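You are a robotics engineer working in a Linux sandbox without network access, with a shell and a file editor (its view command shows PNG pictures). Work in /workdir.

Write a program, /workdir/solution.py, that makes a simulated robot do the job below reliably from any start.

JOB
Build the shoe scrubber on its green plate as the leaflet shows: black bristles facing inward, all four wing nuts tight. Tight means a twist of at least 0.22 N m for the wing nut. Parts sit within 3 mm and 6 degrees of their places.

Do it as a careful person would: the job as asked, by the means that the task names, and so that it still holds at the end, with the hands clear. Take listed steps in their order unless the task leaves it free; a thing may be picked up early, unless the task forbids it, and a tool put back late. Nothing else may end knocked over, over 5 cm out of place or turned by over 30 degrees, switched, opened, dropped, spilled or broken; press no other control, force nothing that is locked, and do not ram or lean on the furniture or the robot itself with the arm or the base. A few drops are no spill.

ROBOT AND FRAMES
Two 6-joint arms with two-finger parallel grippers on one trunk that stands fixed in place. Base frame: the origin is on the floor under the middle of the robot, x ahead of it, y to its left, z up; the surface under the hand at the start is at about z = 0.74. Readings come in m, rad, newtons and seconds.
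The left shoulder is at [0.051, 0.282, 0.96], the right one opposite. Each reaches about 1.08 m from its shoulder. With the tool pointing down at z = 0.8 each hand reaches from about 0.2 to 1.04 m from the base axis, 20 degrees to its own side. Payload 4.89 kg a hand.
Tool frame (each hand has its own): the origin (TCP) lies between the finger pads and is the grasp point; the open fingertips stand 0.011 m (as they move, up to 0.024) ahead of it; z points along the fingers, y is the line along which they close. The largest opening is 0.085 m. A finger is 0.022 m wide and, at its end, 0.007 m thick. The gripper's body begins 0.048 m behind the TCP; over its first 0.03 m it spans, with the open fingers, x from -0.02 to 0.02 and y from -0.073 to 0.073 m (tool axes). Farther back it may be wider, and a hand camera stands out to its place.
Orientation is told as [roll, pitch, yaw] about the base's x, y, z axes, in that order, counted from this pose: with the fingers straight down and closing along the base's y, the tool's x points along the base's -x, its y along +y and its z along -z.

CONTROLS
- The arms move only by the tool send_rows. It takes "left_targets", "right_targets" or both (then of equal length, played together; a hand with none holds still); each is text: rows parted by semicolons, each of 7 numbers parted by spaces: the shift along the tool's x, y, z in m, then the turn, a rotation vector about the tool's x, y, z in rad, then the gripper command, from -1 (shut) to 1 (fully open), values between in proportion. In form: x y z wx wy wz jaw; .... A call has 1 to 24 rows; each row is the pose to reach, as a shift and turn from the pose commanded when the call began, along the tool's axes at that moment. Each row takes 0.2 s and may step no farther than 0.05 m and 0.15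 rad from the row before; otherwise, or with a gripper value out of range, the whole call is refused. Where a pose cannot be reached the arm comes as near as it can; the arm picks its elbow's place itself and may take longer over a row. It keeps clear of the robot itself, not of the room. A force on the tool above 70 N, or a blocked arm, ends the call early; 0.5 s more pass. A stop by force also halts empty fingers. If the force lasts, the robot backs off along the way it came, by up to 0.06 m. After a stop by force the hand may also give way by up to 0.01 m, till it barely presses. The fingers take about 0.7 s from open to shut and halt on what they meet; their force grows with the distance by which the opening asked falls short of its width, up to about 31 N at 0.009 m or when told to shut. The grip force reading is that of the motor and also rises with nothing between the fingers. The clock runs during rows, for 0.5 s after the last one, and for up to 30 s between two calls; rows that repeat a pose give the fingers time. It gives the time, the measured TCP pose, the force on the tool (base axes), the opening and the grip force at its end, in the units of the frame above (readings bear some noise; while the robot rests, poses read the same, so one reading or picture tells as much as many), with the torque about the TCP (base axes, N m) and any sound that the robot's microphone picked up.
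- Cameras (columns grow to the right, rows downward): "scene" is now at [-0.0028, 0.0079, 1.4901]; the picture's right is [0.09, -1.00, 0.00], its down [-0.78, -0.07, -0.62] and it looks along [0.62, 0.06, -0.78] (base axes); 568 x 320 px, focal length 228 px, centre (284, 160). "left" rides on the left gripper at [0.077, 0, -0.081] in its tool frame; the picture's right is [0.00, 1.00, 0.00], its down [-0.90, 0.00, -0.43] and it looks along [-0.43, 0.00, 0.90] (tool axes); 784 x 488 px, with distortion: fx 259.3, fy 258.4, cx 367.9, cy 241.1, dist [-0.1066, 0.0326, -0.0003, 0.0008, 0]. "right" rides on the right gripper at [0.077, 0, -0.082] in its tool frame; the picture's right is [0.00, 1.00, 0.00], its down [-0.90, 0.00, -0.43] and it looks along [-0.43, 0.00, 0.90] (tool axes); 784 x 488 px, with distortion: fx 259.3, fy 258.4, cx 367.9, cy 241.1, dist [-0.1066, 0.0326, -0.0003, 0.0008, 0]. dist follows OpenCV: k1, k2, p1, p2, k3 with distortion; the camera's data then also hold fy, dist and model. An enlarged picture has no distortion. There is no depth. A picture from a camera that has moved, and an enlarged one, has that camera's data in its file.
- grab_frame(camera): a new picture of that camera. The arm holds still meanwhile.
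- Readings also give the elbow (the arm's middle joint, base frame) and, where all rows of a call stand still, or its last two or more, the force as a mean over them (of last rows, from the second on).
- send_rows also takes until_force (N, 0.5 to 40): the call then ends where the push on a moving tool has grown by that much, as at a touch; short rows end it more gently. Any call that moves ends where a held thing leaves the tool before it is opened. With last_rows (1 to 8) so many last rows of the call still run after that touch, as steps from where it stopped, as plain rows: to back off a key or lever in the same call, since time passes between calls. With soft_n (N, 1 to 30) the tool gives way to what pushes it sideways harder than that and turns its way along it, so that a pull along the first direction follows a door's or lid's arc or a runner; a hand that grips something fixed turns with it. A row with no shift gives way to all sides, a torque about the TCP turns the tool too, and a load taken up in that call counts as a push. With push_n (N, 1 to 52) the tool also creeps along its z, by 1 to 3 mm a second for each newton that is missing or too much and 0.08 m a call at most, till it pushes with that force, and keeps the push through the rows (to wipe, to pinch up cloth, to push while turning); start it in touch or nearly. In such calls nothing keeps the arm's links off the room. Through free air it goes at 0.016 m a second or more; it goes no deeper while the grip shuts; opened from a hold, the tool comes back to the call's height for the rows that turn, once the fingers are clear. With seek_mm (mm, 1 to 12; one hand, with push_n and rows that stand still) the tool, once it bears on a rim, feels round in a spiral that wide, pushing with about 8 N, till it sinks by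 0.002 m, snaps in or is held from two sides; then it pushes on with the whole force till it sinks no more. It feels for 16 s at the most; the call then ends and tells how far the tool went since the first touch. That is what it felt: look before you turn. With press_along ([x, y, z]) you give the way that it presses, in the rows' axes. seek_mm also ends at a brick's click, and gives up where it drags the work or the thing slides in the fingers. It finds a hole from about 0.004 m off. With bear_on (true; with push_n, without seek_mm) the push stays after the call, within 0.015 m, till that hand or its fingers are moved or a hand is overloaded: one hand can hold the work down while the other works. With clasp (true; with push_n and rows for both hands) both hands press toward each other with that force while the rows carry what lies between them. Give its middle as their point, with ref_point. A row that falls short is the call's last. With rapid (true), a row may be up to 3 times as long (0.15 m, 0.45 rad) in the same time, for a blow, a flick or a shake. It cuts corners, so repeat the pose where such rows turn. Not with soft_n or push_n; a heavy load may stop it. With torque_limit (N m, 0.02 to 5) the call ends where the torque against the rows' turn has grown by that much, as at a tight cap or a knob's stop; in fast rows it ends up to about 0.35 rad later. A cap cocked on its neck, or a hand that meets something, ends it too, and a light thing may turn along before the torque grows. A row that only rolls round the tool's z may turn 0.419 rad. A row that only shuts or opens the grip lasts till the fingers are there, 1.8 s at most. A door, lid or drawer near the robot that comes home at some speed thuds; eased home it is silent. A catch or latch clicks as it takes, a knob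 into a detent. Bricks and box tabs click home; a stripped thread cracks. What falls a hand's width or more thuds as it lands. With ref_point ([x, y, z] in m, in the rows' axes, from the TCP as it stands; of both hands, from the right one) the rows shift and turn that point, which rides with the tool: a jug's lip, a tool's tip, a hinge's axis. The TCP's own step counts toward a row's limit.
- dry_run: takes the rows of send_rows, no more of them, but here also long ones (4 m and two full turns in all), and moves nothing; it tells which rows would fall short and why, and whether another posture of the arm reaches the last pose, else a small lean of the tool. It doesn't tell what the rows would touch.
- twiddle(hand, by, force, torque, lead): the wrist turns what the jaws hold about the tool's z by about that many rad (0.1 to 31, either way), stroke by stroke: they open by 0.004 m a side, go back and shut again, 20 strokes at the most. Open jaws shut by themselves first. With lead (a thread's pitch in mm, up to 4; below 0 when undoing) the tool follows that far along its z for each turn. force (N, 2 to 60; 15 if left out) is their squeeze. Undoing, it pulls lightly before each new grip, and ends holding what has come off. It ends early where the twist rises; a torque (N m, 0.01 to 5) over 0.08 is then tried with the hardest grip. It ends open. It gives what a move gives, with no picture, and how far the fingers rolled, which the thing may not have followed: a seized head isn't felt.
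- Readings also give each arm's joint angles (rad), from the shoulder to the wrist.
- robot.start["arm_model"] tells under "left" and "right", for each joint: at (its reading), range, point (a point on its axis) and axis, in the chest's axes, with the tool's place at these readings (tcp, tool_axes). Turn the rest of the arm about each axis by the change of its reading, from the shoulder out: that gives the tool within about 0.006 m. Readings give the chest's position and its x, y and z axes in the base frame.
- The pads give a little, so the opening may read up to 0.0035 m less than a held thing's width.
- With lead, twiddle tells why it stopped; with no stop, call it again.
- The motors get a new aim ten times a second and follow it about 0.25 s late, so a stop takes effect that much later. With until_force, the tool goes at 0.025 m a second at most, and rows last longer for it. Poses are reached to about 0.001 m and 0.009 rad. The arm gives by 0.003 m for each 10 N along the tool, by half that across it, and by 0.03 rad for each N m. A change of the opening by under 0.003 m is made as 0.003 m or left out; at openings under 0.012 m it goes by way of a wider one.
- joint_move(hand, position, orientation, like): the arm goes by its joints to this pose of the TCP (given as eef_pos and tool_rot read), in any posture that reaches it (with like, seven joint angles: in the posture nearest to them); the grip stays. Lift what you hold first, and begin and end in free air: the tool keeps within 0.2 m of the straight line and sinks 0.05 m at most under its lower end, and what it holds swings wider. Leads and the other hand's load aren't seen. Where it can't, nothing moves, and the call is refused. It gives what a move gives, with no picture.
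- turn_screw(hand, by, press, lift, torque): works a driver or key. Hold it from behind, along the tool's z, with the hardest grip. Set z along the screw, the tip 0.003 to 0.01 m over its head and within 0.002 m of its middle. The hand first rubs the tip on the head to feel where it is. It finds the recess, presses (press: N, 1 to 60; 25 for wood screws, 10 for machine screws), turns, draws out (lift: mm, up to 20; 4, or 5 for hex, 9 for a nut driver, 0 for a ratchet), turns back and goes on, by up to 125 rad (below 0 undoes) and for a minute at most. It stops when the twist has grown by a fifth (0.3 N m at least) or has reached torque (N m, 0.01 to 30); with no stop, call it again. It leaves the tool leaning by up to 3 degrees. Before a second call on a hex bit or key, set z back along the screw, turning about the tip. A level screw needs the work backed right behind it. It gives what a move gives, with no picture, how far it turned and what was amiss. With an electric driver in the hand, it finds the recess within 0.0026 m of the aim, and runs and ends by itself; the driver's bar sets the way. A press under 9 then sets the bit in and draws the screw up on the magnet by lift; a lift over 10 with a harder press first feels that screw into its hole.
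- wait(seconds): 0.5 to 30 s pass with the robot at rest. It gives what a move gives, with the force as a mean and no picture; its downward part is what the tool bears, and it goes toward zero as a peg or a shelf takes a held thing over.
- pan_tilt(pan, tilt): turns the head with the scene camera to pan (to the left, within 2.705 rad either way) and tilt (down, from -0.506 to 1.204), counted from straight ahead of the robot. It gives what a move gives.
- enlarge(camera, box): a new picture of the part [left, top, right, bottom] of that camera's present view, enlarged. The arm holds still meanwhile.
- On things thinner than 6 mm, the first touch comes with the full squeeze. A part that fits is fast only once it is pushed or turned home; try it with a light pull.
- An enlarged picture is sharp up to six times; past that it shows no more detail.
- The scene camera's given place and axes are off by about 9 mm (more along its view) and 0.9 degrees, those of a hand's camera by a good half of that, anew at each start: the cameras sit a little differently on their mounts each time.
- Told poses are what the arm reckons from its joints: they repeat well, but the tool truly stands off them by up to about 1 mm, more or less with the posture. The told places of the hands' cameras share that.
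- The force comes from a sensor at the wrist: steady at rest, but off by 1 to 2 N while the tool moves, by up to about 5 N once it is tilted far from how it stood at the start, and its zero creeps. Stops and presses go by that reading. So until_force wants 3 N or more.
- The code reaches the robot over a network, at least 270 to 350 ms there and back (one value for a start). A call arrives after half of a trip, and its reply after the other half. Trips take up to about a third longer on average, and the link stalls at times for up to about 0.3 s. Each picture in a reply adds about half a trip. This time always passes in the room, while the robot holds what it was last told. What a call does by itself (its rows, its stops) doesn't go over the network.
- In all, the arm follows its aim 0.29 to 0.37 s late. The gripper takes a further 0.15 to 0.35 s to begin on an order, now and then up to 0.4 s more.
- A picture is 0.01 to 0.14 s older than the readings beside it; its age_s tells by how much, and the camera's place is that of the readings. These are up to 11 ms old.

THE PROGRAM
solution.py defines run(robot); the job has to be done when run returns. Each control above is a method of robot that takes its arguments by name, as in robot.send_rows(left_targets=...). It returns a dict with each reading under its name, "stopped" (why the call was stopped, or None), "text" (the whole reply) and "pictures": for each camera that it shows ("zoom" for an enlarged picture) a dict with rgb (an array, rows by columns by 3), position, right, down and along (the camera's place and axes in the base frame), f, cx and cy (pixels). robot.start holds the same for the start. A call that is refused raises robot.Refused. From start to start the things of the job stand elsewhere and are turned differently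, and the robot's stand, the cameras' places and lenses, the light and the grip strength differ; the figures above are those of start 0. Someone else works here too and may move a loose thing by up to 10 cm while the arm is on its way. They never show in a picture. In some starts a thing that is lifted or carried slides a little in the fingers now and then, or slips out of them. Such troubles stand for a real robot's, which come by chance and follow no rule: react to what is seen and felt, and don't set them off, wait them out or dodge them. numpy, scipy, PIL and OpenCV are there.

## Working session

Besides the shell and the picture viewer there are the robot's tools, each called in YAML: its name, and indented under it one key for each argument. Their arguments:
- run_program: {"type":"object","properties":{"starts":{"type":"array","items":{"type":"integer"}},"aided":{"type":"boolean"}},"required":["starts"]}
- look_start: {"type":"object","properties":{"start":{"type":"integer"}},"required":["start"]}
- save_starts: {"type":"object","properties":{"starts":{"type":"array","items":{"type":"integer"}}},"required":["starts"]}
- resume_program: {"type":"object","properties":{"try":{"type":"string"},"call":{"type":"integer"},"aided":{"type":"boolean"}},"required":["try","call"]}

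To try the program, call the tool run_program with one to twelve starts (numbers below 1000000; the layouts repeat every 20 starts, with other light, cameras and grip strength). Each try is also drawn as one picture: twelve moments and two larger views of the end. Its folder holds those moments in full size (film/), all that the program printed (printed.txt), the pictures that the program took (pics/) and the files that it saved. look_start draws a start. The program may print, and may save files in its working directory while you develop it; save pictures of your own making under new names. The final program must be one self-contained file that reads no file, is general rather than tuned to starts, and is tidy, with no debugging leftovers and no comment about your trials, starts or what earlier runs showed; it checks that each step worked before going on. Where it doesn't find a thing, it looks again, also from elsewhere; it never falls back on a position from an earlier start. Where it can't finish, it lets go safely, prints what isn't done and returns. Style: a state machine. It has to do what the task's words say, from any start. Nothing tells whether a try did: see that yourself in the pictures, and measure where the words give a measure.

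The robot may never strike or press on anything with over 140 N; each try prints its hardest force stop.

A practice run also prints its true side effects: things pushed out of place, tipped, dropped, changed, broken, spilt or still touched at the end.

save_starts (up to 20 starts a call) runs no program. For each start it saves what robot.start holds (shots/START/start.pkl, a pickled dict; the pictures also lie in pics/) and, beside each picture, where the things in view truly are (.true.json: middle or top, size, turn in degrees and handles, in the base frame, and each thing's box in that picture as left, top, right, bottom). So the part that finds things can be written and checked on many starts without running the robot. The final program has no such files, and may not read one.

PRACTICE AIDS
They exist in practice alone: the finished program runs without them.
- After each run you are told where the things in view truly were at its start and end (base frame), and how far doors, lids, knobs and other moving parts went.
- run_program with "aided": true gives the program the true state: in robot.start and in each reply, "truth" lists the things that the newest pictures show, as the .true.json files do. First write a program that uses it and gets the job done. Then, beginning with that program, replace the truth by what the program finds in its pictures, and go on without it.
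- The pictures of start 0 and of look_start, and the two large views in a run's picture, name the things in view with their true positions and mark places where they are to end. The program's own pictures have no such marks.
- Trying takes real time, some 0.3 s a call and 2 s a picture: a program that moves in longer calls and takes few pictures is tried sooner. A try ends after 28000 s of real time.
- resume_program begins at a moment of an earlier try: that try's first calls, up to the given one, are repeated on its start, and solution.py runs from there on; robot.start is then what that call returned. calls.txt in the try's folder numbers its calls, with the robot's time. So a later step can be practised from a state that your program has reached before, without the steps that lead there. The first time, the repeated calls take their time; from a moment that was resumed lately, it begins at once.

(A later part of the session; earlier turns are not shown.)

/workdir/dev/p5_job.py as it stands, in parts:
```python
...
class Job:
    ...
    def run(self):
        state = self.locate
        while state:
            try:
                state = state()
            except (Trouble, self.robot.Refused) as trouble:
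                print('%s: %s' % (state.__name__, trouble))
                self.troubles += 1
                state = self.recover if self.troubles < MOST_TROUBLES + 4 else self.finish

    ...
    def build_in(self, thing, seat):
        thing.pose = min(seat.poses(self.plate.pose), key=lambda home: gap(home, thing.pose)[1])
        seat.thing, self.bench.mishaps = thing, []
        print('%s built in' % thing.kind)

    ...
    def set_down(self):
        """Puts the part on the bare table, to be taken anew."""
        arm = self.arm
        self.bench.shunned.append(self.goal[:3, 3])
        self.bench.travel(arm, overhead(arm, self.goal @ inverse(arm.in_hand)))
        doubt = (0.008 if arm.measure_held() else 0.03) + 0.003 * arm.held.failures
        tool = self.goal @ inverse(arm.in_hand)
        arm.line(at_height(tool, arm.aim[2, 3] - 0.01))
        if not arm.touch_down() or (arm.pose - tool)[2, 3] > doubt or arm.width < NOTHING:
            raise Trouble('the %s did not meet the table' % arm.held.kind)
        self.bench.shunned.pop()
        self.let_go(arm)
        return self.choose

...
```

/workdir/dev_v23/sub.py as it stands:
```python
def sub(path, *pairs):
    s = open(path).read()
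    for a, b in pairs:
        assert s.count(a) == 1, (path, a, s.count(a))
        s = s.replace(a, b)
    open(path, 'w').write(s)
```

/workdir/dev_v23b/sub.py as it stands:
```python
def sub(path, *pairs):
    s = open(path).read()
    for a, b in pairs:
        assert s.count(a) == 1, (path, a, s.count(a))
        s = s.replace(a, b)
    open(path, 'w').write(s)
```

```bash
cd /workdir/dev; python - <<'EOF'
from sub import sub
sub('/workdir/dev/p5_job.py', ("""        self.bench.shunned.pop()
""", ""), ("""        seat.thing, self.bench.mishaps = thing, []
""", """        seat.thing, self.bench.mishaps, self.bench.shunned = thing, [], []
"""), ("""        self.bench.shunned.append(self.goal[:3, 3])
""", """        self.bench.shunned.append(self.goal[:3, 3])      # a second go takes another place
"""))
EOF
cat p2_vision.py
```

```text
# ---------------------------------------------------------------- pictures

# Bounds of log(red / green), log(blue / green) and log(green), each counted from the table's.
COLOURS = {
    'brass': ((0.05, 0.55), (-3.0, -0.6), (-2.0, 1.0)),
    'wood': ((0.24, 0.48), (-0.6, -0.28), (-1.7, 0.5)),
    'red': ((0.3, 1.5), (-0.45, 0.1), (-3.5, -0.7)),
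    'black': ((-0.11, 0.2), (-0.24, 0.15), (-3.5, -0.6)),
    'board': ((0.1, 0.24), (-0.38, -0.13), (-0.9, 0.7)),
    'green': ((-1.0, -0.12), (-0.5, -0.1), (-1.6, 0.3)),
    'steel': ((-0.3, 0.16), (-0.23, 0.08), (-1.1, 1.0)),
    'paper': ((0.035, 0.17), (-0.17, 0.0), (0.1, 1.2)),
    'table': ((-0.06, 0.035), (-0.035, 0.06), (-0.9, 0.5)),
}


def told_pose(picture):
    u, _, v = np.linalg.svd(np.array([picture['right'], picture['down'], picture['along']]).T)
    return frame(u @ v, picture['position'])


class Camera:
    """A camera with what calibration finds: fix mends its mount, bias the frame that its place is told in."""

    def __init__(self, robot, name):
        self.robot, self.name = robot, name
        self.lens = robot.start['pictures'][name]
        self.fix, self.bias = np.eye(4), np.eye(4)
        self.table_colour = None

    def pixels(self, pose, points):
        """Where points lie in the camera's plain, distorted picture."""
        local = apply(inverse(pose), points)
        flat = local[:, :2] / np.maximum(local[:, 2:], 0.02)
        squared = np.minimum(np.sum(flat ** 2, 1, keepdims=True), 4)
        k1, k2 = self.lens.get('dist', (0, 0))[:2]
        flat = flat * (1 + k1 * squared + k2 * squared ** 2)
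        return flat * (self.lens['f'], self.lens.get('fy', self.lens['f'])) + (self.lens['cx'], self.lens['cy'])

    def enlarge(self, pose, points, margin):
        size = np.array(self.lens['rgb'].shape[1::-1], float)
        padded = (np.reshape(points, (-1, 1, 3)) + margin * np.vstack([np.eye(3), -np.eye(3)])).reshape(-1, 3)
        pixels = np.clip(self.pixels(pose @ self.fix, padded), 0, size)
        low, high = pixels.min(0), pixels.max(0)
        half = size / 2 * max(np.max((high - low) / size), 1 / 6)
        middle = np.clip((low + high) / 2, half, size - half)
        area = [int(round(v)) for v in (*(middle - half), *(middle + half))]
        return Shot(self.robot.enlarge(camera=self.name, box=area)['pictures']['zoom'], self)

    def learn_table(self, shot, plate):
        """Takes the table's colour from the bare stretch in front of the plate."""
        pixels = shot.project(plate[:3, 3] + grid(np.linspace(-0.27, -0.16, 20), np.linspace(-0.12, 0.12, 30), [0]))
        if shot.holds(pixels).sum() < 50:
            raise Trouble('the table in front of the plate is out of view')
        self.table_colour = np.median(sample(shot.rgb, pixels[None, shot.holds(pixels)])[0], 0)


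class Shot:
    """An undistorted picture with the pose of its camera."""

    def __init__(self, picture, camera):
        self.rgb = np.float32(picture['rgb'])
        self.size = np.array(self.rgb.shape[1::-1])
        self.camera, self.told = camera, told_pose(picture)
        self.f, self.centre = picture['f'], np.array([picture['cx'], picture['cy']]) - 0.5
        self.screens = []

    @property
    def pose(self):
        return self.camera.bias @ self.told @ self.camera.fix

    def project(self, points):
        pose = self.pose
        local = (points - pose[:3, 3]) @ pose[:3, :3]
        return self.f * local[..., :2] / np.maximum(local[..., 2:], 1e-3) + self.centre

    def on_level(self, pixels, z):
        """The points at height z that these pixels show."""
        pose = self.pose
        rays = np.c_[(pixels - self.centre) / self.f, np.ones(len(pixels))] @ pose[:3, :3].T
        return pose[:3, 3] + rays * ((z - pose[2, 3]) / np.minimum(rays[:, 2:], -1e-3))

    def pixel_size(self, point):
        return np.linalg.norm(point - self.told[:3, 3], axis=-1) / self.f

    @property
    def table_pixel(self):
        return (self.told[2, 3] - TABLE) / self.f

    @cached_property
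    def tones(self):
        return np.log(cv2.GaussianBlur(self.rgb, (0, 0), 0.8) + 20)

    @cached_property
    def grain(self):
        """The least step in tone that counts as an edge."""
        steps = np.linalg.norm(self.tones[::3, 2:] - self.tones[::3, :-2], axis=2)
        return max(0.04, 3.5 * np.median(steps))

    @cached_property
    def masks(self):
        """For each material, where the picture has its colour."""
        red, green, blue = np.log((cv2.GaussianBlur(self.rgb, (0, 0), 1.0) + 8)
                                  / (self.camera.table_colour + 8)).transpose(2, 0, 1)
        hues = np.dstack([red - green, blue - green, green])
        table = cv2.inRange(hues, *np.transpose(COLOURS['table'])) > 0
        if table.mean() > 0.05:
            hues[..., 2] -= np.percentile(green[table], 70)
        masks = {name: cv2.inRange(hues, *np.transpose(bounds)) // 255 for name, bounds in COLOURS.items()}
        near_brass = cv2.distanceTransform(1 - masks['brass'], cv2.DIST_L2, 3) < 0.01 / self.table_pixel
        masks['brass'] |= near_brass & ((self.rgb[..., :2].min(2) > 238) | (hues[..., 1] < -0.5))
        return masks

    @cached_property
    def ridges(self):
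        """For eight directions, how near each pixel is to an edge that faces that way."""
        dx, dy = (np.int16(250 * cv2.Sobel(self.tones, cv2.CV_32F, *order)) for order in ((1, 0), (0, 1)))
        edges = cv2.Canny(dx, dy, 350 * self.grain, 700 * self.grain, L2gradient=True) > 0
        dx, dy = np.float32(dx), np.float32(dy)
        facing = np.arctan2(np.sum(2 * dx * dy, 2), np.sum(dx ** 2 - dy ** 2, 2))
        slack = max(2.0, 1.2 * MM / self.table_pixel)
        away = [cv2.distanceTransform(np.uint8(~edges | (np.cos(facing - k * PI / 4) < 0.75)), cv2.DIST_L2, 3)
                for k in range(8)]
        return np.float16(np.exp(-np.square(np.minimum(away, 50) / slack)))

    def holds(self, pixels, border=3):
        return np.all((pixels >= border) & (pixels < self.size - 1 - border), -1)

    def sees(self, points, screens=()):
        """Which points are in the picture and not behind the hand or the given things."""
        seen = self.holds(self.project(points))
        for shape, pose in (*self.screens, *screens):
            back = inverse(pose)
            seen[seen] = ~shape.hides(apply(back, points[seen]), apply(back, self.pose[:3, 3]))
        return seen


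def sample(image, pixels):
    pixels = np.float32(pixels)
    return cv2.remap(image, pixels[..., 0], pixels[..., 1], cv2.INTER_LINEAR, borderMode=cv2.BORDER_REPLICATE)


def green_patch(shot, z):
    """Middle, sides and turn of the largest green area, taken to lie at height z."""
    red, green, blue = cv2.GaussianBlur(shot.rgb, (0, 0), 1.5).transpose(2, 0, 1) + 4
    mask = np.uint8((green > 1.25 * red) & (green > 1.08 * blue))
    outlines = cv2.findContours(cv2.morphologyEx(mask, cv2.MORPH_OPEN, np.ones((3, 3))),
                                cv2.RETR_EXTERNAL, cv2.CHAIN_APPROX_NONE)[0]
    if not outlines:
        return None
    points = shot.on_level(max(outlines, key=cv2.contourArea)[:, 0], z)
    middle, sides, angle = cv2.minAreaRect(np.float32(points[:, :2]))
    return np.array(middle), np.array(sides), np.radians(angle)


def disc_response(shot, centre, radius, reach, step):
    """How much like a bright level disc the places round the centre look."""
    count = round((reach + 2 * radius) / step)
    axis = np.arange(-count, count + 1) * step
    points = centre + np.stack([*np.meshgrid(axis, axis), np.zeros((len(axis),) * 2)], -1)
    patch = sample(shot.rgb[..., 0], shot.project(points))
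    inner = axis[np.abs(axis) < 1.7 * radius]
    depth = radius - np.hypot(*np.meshgrid(inner, inner))
    kernel = depth * np.exp(-(depth / max(0.0005, 2 * step)) ** 2)
    kernel = np.where(kernel > 0, kernel / kernel[kernel > 0].sum(), -kernel / kernel[kernel < 0].sum())
    keep = np.abs(axis) <= reach
    return cv2.filter2D(patch, -1, np.float32(kernel))[keep][:, keep], points[keep][:, keep] - centre


MARKS = np.array([(x, y, PIN_TOP) for x, y in PINS] + [(x, y, STUD_TOP) for x, y in STUDS]) * MM
SEAM = np.array([0.01, 0, 0.004])       # between the shut fingers, on the camera's side (tool frame)
MARK_RADII = [2.8 * MM] * len(PINS) + [3 * MM] * len(STUDS)


def find_marks(shot, plate, reach):
    """Pixels of the tops of pins and studs, as (index, pixel, contrast)."""
    marks = apply(plate, MARKS)
    seen = np.flatnonzero(shot.sees(marks))
    if reach > 0.003:
        seen = seen[seen < len(PINS)]
        if len(seen) < 4:
            return []
        answers = [disc_response(shot, marks[k], MARK_RADII[k], reach, 0.0005) for k in seen]
        total = sum(cv2.dilate(np.sqrt(np.maximum(r, 0)), np.ones((7, 7))) for r, _ in answers)
        total = cv2.blur(total, (7, 7))
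        marks = marks + answers[0][1].reshape(-1, 3)[total.argmax()]
    found = []
    for k in seen:
        response, offsets = disc_response(shot, marks[k], MARK_RADII[k], min(reach, 0.003), 0.0001)
        found.append((k, shot.project(marks[k] + offsets.reshape(-1, 3)[response.argmax()]), response.max()))
    return found


def rough_plate(shot):
    """The plate's pose in one picture of an uncalibrated camera; its pins tell which way it lies."""
    patch = green_patch(shot, TABLE + PLATE_TOP * MM)
    if not patch:
        raise Trouble('the plate is not under the hand')
    poses = [shift(*patch[0], TABLE) @ turn((patch[2] + yaw) * Z) for yaw in (0, PI / 2)]
    return max(poses, key=lambda pose: sum(contrast for _, _, contrast in find_marks(shot, pose, 0.02)))


def find_seam(shot, tool):
    """The pixel between the shut fingers: amid their grey pads, where the picture mirrors itself best."""
    step, reach = 0.05 * MM, 160
    points = SEAM + grid([0], np.arange(-2 * reach, 2 * reach + 1) * step, np.linspace(-0.008, 0.008, 17))
    tones = sample(shot.tones, shot.project(apply(tool, points)).reshape(-1, 17, 2)).mean((1, 2))
    windows = np.lib.stride_tricks.sliding_window_view(tones, 2 * reach + 1)
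    pads = np.abs(np.abs(np.arange(-reach, reach + 1) * step) - 3.3 * MM) < 2.5 * MM
    rough = np.argmax(windows[:, pads].mean(1) - windows[:, ~pads].mean(1))
    slopes = np.diff(windows)
    match = -np.sum(slopes * slopes[:, ::-1], 1) * (np.abs(np.arange(len(windows)) - rough) * step < MM)
    return shot.project(apply(tool, SEAM + (match.argmax() - reach) * step * Y))


def calibrate(camera, shots, plate, fingers, tool):
    """Finds the camera's true place from views of the plate and one of the shut fingers, taken at the pose tool.

    Returns the plate's pose and the misfit.
    """
    start, six, misfit = plate, twist(camera.fix), np.inf
    guess = np.zeros(4)

    def plate_at(v):
        return shift(v[:3]) @ start @ turn(v[3] * Z)
    for reach in (0.02, 0.002, 0.001):
        found = [find_marks(shot, plate, reach) for shot in shots]
        if min(map(len, found)) < 4:
            return plate, np.inf
        seam = find_seam(fingers, tool)

        def residuals(v):
            camera.fix = untwist(v[:6])
            marks, errors = apply(plate_at(v[6:]), MARKS), [v[:3] / 0.05, v[3:6] / 0.1]
            errors.append([(fingers.project(apply(tool, SEAM)) - seam)[0] * (reach < 0.01)])
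            for shot, hits in zip(shots, found):
                points = marks[[k for k, _, _ in hits]]
                scale = np.linalg.norm(points - shot.told[:3, 3], axis=1, keepdims=True) / shot.f / MM
                errors.append(((shot.project(points) - [pixel for _, pixel, _ in hits]) * scale).ravel())
            return np.concatenate(errors)
        result = least_squares(residuals, np.r_[six, guess], loss='soft_l1', f_scale=0.3, x_scale=MM)
        six, guess = result.x[:6], result.x[6:]
        plate, misfit = plate_at(guess), np.percentile(np.abs(residuals(result.x)[6:]), 80) * MM
    return plate, misfit


# ---------------------------------------------------------------- fitting shapes to pictures

def outline(shape, pose, shot, screens=()):
    """The edge points of a shape that a picture shows, their normals in it, weights, and which run lengthwise."""
    eye, edges = apply(inverse(pose), shot.pose[:3, 3]), shape.edges
    view = unit(eye - edges[:, :3])
    a, b = np.sum(view * edges[:, 6:9], 1), np.sum(view * edges[:, 9:12], 1)
    keep = np.where(edges[:, 12] > 0, a * b < 0, np.maximum(a, b) > 0.03)
    keep[keep] = shot.sees(apply(pose, edges[keep, :3]), screens)
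    keep[keep] = ~shape.hides(edges[keep, :3], eye)
    edges, crease = edges[keep], (np.minimum(a, b) > 0)[keep]
    points = apply(pose, edges[:, :3])
    along = shot.project(points + 0.1 * MM * edges[:, 3:6] @ pose[:3, :3].T) - shot.project(points)
    length = np.linalg.norm(along, axis=1) * shot.pixel_size(points) / (0.1 * MM)
    weights = edges[:, 13] * np.minimum(length, 1) * np.where(crease, 0.6, 1)
    return points, unit(along[:, ::-1] * (1, -1)), weights, np.abs(edges[:, 3]) > 0.99


def nearest_edges(shot, points, normals, reach):
    """How far (m) along the normals the likeliest edges lie, and how clear they are (0 to 1)."""
    size = shot.pixel_size(points)
    spread = np.maximum(reach / size, 1.0)[:, None]
    steps = np.linspace(-2.5, 2.5, int(np.clip(10 * np.median(spread), 11, 61)) | 1)
    line = shot.project(points)[:, None] + (spread * steps)[..., None] * normals[:, None]
    across, beside = normals[:, None], normals[:, None, ::-1] * (1.2, -1.2)
    slope = np.linalg.norm(sum(sample(shot.tones, line + across + k * beside)
                               - sample(shot.tones, line - across + k * beside) for k in (-1, 0, 1)), axis=2) / 3
    left, middle, right = slope[:, :-2], slope[:, 1:-1], slope[:, 2:]
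    clear = (middle >= left) * (middle > right) * np.clip(middle / shot.grain - 0.5, 0, None)
    rows = np.arange(len(points))
    best = np.argmax(np.minimum(clear, 12) ** 0.5 * np.exp(-steps[1:-1] ** 2 / 2), 1)
    left, middle, right = left[rows, best], middle[rows, best], right[rows, best]
    fine = np.clip((right - left) / np.maximum(4 * middle - 2 * left - 2 * right, 1e-6), -0.5, 0.5)
    return (steps[best + 1] + fine * (steps[1] - steps[0])) * spread[:, 0] * size, np.minimum(clear[rows, best], 1)


def fit(shape, pose, shots, doubt, axes=None, screens=(), reaches=(2.5, 2, 1.5, 1, 0.7, 0.5, 0.4)):
    """Moves a shape till its edges lie on those in the pictures, which may disagree a little.

    doubt gives the six expected errors of the pose along and about the axes (level ones if left out).
    Returns the pose and the share of the visible edges that the pictures bear out.
    """
    axes = shift(apply(pose, shape.middle)) if axes is None else axes
    local, back, share = inverse(axes) @ pose, inverse(axes), 0.0
    slack = [0.002 * np.linalg.norm(axes[:3, 3] - shot.told[:3, 3]) * (len(shots) > 1) + 1e-6 for shot in shots]
    prior = np.diag(1 / np.square(np.r_[doubt, np.repeat(slack, 3)]))
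    state = np.zeros(len(prior))
    for reach in np.array(reaches) * MM:
        normal, pull, met, shown = prior.copy(), -prior @ state, np.zeros(2), np.zeros(2)
        for k, shot in enumerate(shots):
            own = np.r_[0:6, 6 + 3 * k:9 + 3 * k]
            points, normals, weights, lengthwise = outline(shape, shift(state[own[6:]]) @ pose, shot, screens)
            if len(points) < 5:
                continue
            errors, clear = nearest_edges(shot, points, normals, reach)
            ways, rays, along = normals @ shot.pose[:3, :2].T, points - shot.pose[:3, 3], shot.pose[:3, 2]
            ways = unit(ways - np.outer(np.sum(ways * rays, 1) / (rays @ along), along))
            turned = ways @ axes[:3, :3]
            rates = np.c_[turned, np.cross(apply(back, points) - state[:3], turned), ways]
            noise = np.maximum(reach, 0.8 * shot.pixel_size(points))
            trust = weights * clear / (1 + (errors / noise) ** 2) ** 2 / noise ** 2 / 4
            normal[np.ix_(own, own)] += rates.T @ (rates * trust[:, None])
            pull[own] += rates.T @ (errors * trust)
            met += np.bincount(lengthwise, weights * clear * (np.abs(errors) < 1.8 * noise), 2)
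            shown += np.bincount(lengthwise, weights, 2)
        state += np.linalg.solve(normal, pull)
        pose = axes @ untwist(state[:6]) @ local
        share = min(met.sum() / (shown.sum() + 1), met[0] / (shown[0] + 1) + 0.1)
    return pose, share


def fit_widely(shape, rough, shots, doubt, screens, ways):
    """Fits a shape as above; a poor match is tried anew from the rough pose shifted by each of the ways."""
    best = rough, 0
    for way in sorted(ways, key=np.linalg.norm):
        found = fit(shape, shift(way) @ rough, shots, doubt, screens=screens)
        best = found if found[1] > best[1] + 0.05 else best
        if best[1] > 0.55:
            break
    return best


def surface(shape, pose, shot, screens=()):
    """The points of a shape's faces that a picture shows, with their materials."""
    eye, faces = apply(inverse(pose), shot.pose[:3, 3]), shape.faces
    keep = np.sum(unit(eye - faces[:, :3]) * faces[:, 3:], 1) > 0.3
    keep[keep] = ~shape.hides(faces[keep, :3], eye)
    keep[keep] = shot.sees(apply(pose, faces[keep, :3]), screens)
    return apply(pose, faces[keep, :3]), shape.colours[keep]


def look_up(shot, image, points, *layer):
    """The image's values where the points appear; nothing outside the picture."""
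    pixels = shot.project(points)
    columns, rows = np.moveaxis(np.clip(pixels + 0.5, 0, shot.size - 1).astype(int), -1, 0)
    return image[(*layer, rows, columns)] * shot.holds(pixels, 0)


def likeness(shape, pose, shots, screens=()):
    """The share of a shape's visible surface that has the right colour, and the number of points tried."""
    right = tried = 0
    for shot in shots:
        points, colours = surface(shape, pose, shot, screens)
        right += sum(look_up(shot, shot.masks[name], points[colours == name]).sum() for name in set(colours))
        tried += len(points)
    return right / max(tried, 1), tried


def search(shape, poses, shifts, shot, count):
    """The best few of the poses, each at its best shift, by edges and colours in one picture."""
    found = []
    for pose in poses:
        points, normals, weights, _ = outline(shape, pose, shot)
        faces, colours = surface(shape, pose, shot)
        if weights.sum() < 10 or len(faces) < 5:
            continue
        some = np.searchsorted(np.cumsum(weights), (np.arange(110) + 0.5) / 110 * weights.sum())
        facing = np.round(np.arctan2(normals[some, 1], normals[some, 0]) * 8 / PI).astype(int) % 8
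        score = look_up(shot, shot.ridges, points[some] + shifts[:, None], facing).mean(1, np.float32)
        faces, colours = faces[::len(faces) // 50 + 1], colours[::len(faces) // 50 + 1]
        tint = sum(look_up(shot, shot.masks[name], faces[colours == name] + shifts[:, None]).sum(1)
                   for name in set(colours)) / len(faces)
        score *= tint
        found.append((score.max(), shift(shifts[score.argmax()]) @ pose))
    return sorted(found, key=lambda pair: -pair[0])[:count]
```

```bash
cd /workdir/dev; sed -n '1,30p;110,240p' p2b_find.py
```

```text
# ---------------------------------------------------------------- finding things

class Thing:
    def __init__(self, kind, pose):
        self.kind, self.shape, self.pose = kind, SHAPES[kind], pose
        self.failures, self.doubted = 0, False

    @property
    def middle(self):
        return apply(self.pose, self.shape.middle)

    @property
    def corners(self):
        return apply(self.pose, self.shape.corners)


def screens_of(things, but=None):
    return [(thing.shape, thing.pose) for thing in things if thing is not but and thing.kind != 'tray']


def top_of(things, places):
    """The height of the table or of the highest of the things at each place."""
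    tops = np.full(len(places), TABLE)
    for thing in things:
        for prism in thing.shape.prisms:
            corners = apply(thing.pose, np.vstack([prism.low, prism.high]))[:, :2]
            near = np.all((places[:, :2] > corners.min(0)) & (places[:, :2] < corners.max(0)), 1)
            enter, leave = prism.span(apply(inverse(thing.pose), places[near] * (1, 1, 0)), thing.pose[2:3, :3])
                and look_up(shot, plain, along).mean() > 0.5):
            yield (a + b) / 2, np.arctan2(*(b - a)[1::-1]), np.array([np.linalg.norm(b - a), 0])


def settle(kind, pose, shots, screens, doubt=(0.004,) * 3 + (0.1,) * 3):
    """Fits a thing from a rough pose; returns its pose and how well the pictures bear it out (0 to 1)."""
    pose, share = fit(SHAPES[kind], pose, shots, doubt, screens=screens)
    return pose, share * likeness(SHAPES[kind], pose, shots, screens)[0]


def still_there(thing, shots, others):
    """Whether the pictures show a thing where it was, or do not show that place."""
    pose, quality = settle(thing.kind, thing.pose, shots, screens_of(others))
    if quality > 0.55:
        thing.pose = rested(thing.kind, pose)
    return quality > 0.55 or likeness(thing.shape, thing.pose, shots, screens_of(others))[1] < 10


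def identify(kind, clue, shots, known):
    """The likeliest pose of a thing of this kind at a clue, and how well the pictures bear it out."""
    place, way, (length, breadth) = clue
    shape, screens = SHAPES[kind], screens_of(known)
    if kind in SMALL:
        yaws = np.arange(0, PI if kind == 'sleeve' else 2 * PI, PI / 12)
        reach = [np.arange(-r, r, 0.0015) for r in (max(0.009, v / 2 - 0.005) for v in (length, breadth))]
    else:
        yaws = way + (np.array([0, -0.025, 0.025]) if kind == 'scraper bar' else
                      np.array([0, -0.05, 0.05, -0.1, 0.1]) if length > 2.2 * breadth else np.arange(0, PI, 0.06))
        along = (0.23 - length) / 2 if kind == 'scraper bar' else 0.012 + abs(length - 0.135) / 2
        reach = [np.arange(-along, along, 0.0025), np.arange(-0.027, 0.027, 0.0015)]
    shifts = apply(turn(way * Z), grid(*reach, [0]))
    ends = place + np.outer([-1, 1], [np.cos(way), np.sin(way), 0]) * shape.radius
    shots = [shot for shot in shots if shot.sees(np.linspace(*ends, 5)).sum() > 1]
    if not shots:
        return None, 0
    best = max(shots, key=lambda shot: shot.sees(np.linspace(*ends, 9)).sum()
               - np.linalg.norm((place - shot.told[:3, 3])[:2]))
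    levels, counts = np.unique(top_of(known, place + shifts).round(3), return_counts=True)
    levels = levels[np.argsort(-counts)[:2]]
    poses = [resting(kind, turn(yaw * Z) @ rest, place, level) for level in levels
             for k, rest in enumerate(RESTS[kind]) for yaw in (yaws[:1] if (kind, k) == ('sleeve', 0) else yaws)]
    tries = [settle(kind, pose, shots, screens) for score, pose in search(shape, poses, shifts, best, 4) if score > 0.2]
    return max(tries, key=lambda pair: pair[1], default=(None, 0))


def examine(thing, shots, known):
    """A roughly known thing's pose from close views, and how well they bear it out."""
    kind, middle = thing.kind, thing.shape.middle
    size = {'scraper bar': (0.21, 0), 'sleeve': (0, 0), 'wing nut': (0, 0)}.get(kind, (0.135, 0))
    tries = [settle(kind, thing.pose @ about(middle, roll * X), shots, screens_of(known)) for roll in (0, 0.17, -0.17)]
    tries.append(identify(kind, (thing.middle, np.arctan2(*thing.pose[1::-1, 0]), size), shots, known))
    tries = [(rested(kind, pose), quality) for pose, quality in tries if quality > 0]
    return max(tries, key=lambda pair: pair[1] + 0.04 * (pair[0][2, 2] > 0.9999), default=(thing.pose, 0))


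MAP_X, MAP_Y = np.arange(0.1, 1.3, 0.004), np.arange(-0.8, 0.85, 0.004)


def top_view(shots, colours, level):
    """For each colour, a map of the level: 1 where the sharpest pictures show it, nan where none looks."""
    places, votes, total = grid(MAP_X, MAP_Y, [level]), 0, 0
    for shot in shots:
        weight = look_up(shot, ~covered(shot, (), 4), places) / shot.table_pixel ** 2
        votes = votes + weight * np.array([look_up(shot, shot.masks[name], places) for name in colours])
        total = total + weight
    return (votes / np.where(total > 0, total, np.nan)).reshape(len(colours), len(MAP_X), -1)


def find_boards(kind, shots, screens=()):
    """The plates or trays that the pictures show as large patches of their colour."""
    shape, found = SHAPES[kind], []
    mask = np.uint8(top_view(shots, [shape.prisms[0].colour], TABLE + 0.009)[0] > 0.45)
    mask = cv2.morphologyEx(cv2.morphologyEx(mask, cv2.MORPH_OPEN, np.ones((2, 2))), cv2.MORPH_CLOSE, np.ones((7, 7)))
    for contour in cv2.findContours(mask, cv2.RETR_EXTERNAL, cv2.CHAIN_APPROX_SIMPLE)[0]:
        middle, sides, angle = cv2.minAreaRect(np.float32([(MAP_X[i], MAP_Y[j]) for j, i in contour[:, 0]]))
        if min(sides) < 0.18 or max(sides) > 0.36:
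            continue
        tries = []
        for yaw, size in ((np.radians(angle), sides), (np.radians(angle + 90), sides[::-1])):
            if kind == 'plate' or abs(np.cos(yaw)) > 0.7:
                rough = shift(*middle, TABLE) @ turn(((yaw + PI / 2) % PI - PI / 2) * Z)
                excess = np.array(size) / 2 - shape.corners.max(0)[:2]
                tries += [fit(shape, rough @ shift(corner), shots, (0.01, 0.01, 2e-4, 1e-3, 1e-3, 0.05),
                              screens=screens, reaches=(8, 6, 4, 2.5, 1.5, 1, 0.7))
                          for corner in grid(*[(-v, v) if abs(v) > 0.005 else (0,) for v in excess], [0])]
        pose, share = max(tries, key=lambda pair: pair[1])
        if share > 0.35:
            found.append(Thing(kind, pose))
    return found


def overlaps(thing, others):
    """Whether a thing would take up the same room as one of the others."""
    points = apply(thing.pose, thing.shape.faces[:, :3])
    return any(other.shape.contains(apply(inverse(other.pose), points), 0.002).mean() > 0.25 for other in others
               if other.kind != 'tray' and np.linalg.norm(other.middle - thing.middle) < other.shape.radius + 0.02)


def find(kind, shots, known, allowed, most):
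    """Up to so many further things of a kind, in places that are allowed; at last also on top of other things."""
    found, tried, guesses = [], [], []
    for everywhere, least in ((False, 0.7), (False, 0.7), (False, 0.7), (True, 0.7), (True, 0.55)):
        masks = [thing for thing in known + found
                 if not everywhere or thing.kind == 'tray' or TELLTALES.get(thing.kind) == TELLTALES[kind]]
        clues = [clue for shot in shots for clue in (streaks(shot, masks) if kind == 'scraper bar'
                                                     else blobs(kind, shot, masks, known)) if allowed(clue[0])]
        for clue in sorted(clues, key=lambda clue: -clue[2][0]):
            if (any(np.linalg.norm(clue[0] - place) < 0.006 for place in tried)
                    or any(thing.shape.contains(apply(inverse(thing.pose), [clue[0]]), 0.012)[0]
                           for quality, thing in guesses if quality > 0.7 and thing not in found)):
                continue
            tried.append(clue[0])
            pose, quality = identify(kind, clue, shots, known + found)
            if quality > 0.55:
                guesses.append((quality, Thing(kind, rested(kind, pose))))
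        for quality, thing in sorted(guesses, key=lambda pair: -pair[0]):
            if len(found) < most and quality > least and not overlaps(thing, known + found):
                found.append(thing)
        if len(found) == most:
            break
    return found


def find_on_posts(seat, plate, shots, known):
    """A part that has slid down over the seat's pins or studs by itself, in a list; else an empty one."""
    shape, poses = SHAPES[seat.kind], seat.poses(plate)[:12 if seat.kind == 'wing nut' else 1]
    heights = np.outer(np.arange(0, seat.drop, 0.002), Z)
    tries = [settle(seat.kind, pose, shots, screens_of(known))
             for shot in shots for score, pose in search(shape, poses, heights, shot, 1) if score > 0.3]
    pose, quality = max(tries, key=lambda pair: pair[1], default=(None, 0))
    return [Thing(seat.kind, pose)] if quality > 0.55 and not overlaps(Thing(seat.kind, pose), known[1:]) else []
```

```bash
cd /workdir/dev; python - <<'EOF'
from sub import sub
sub('/workdir/dev/p5_job.py', ("""            except (Trouble, self.robot.Refused) as trouble:
                print('%s: %s' % (state.__name__, trouble))
""", """            except (Trouble, self.robot.Refused, ValueError) as trouble:      # the last: a fit with nothing to go on
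                print('%s: %s' % (state.__name__, trouble))
"""))
EOF
cd /workdir; rm -rf dev_v23b; ./build.sh final; awk 'length>120' solution.py; wc solution.py; grep -n "open(\|pickle\|truth\|import" solution.py; mkdir -p dev_v24; cp dev/*.py dev_v24/; cp solution.py dev_v24/solution_final.py
```

```text
  1943  12874 102483 solution.py
5:from contextlib import suppress
6:from functools import cached_property, lru_cache
7:from itertools import product
9:import cv2
10:import numpy as np
11:from scipy.optimize import least_squares
12:from scipy.spatial import cKDTree
13:from scipy.spatial.transform import Rotation
```

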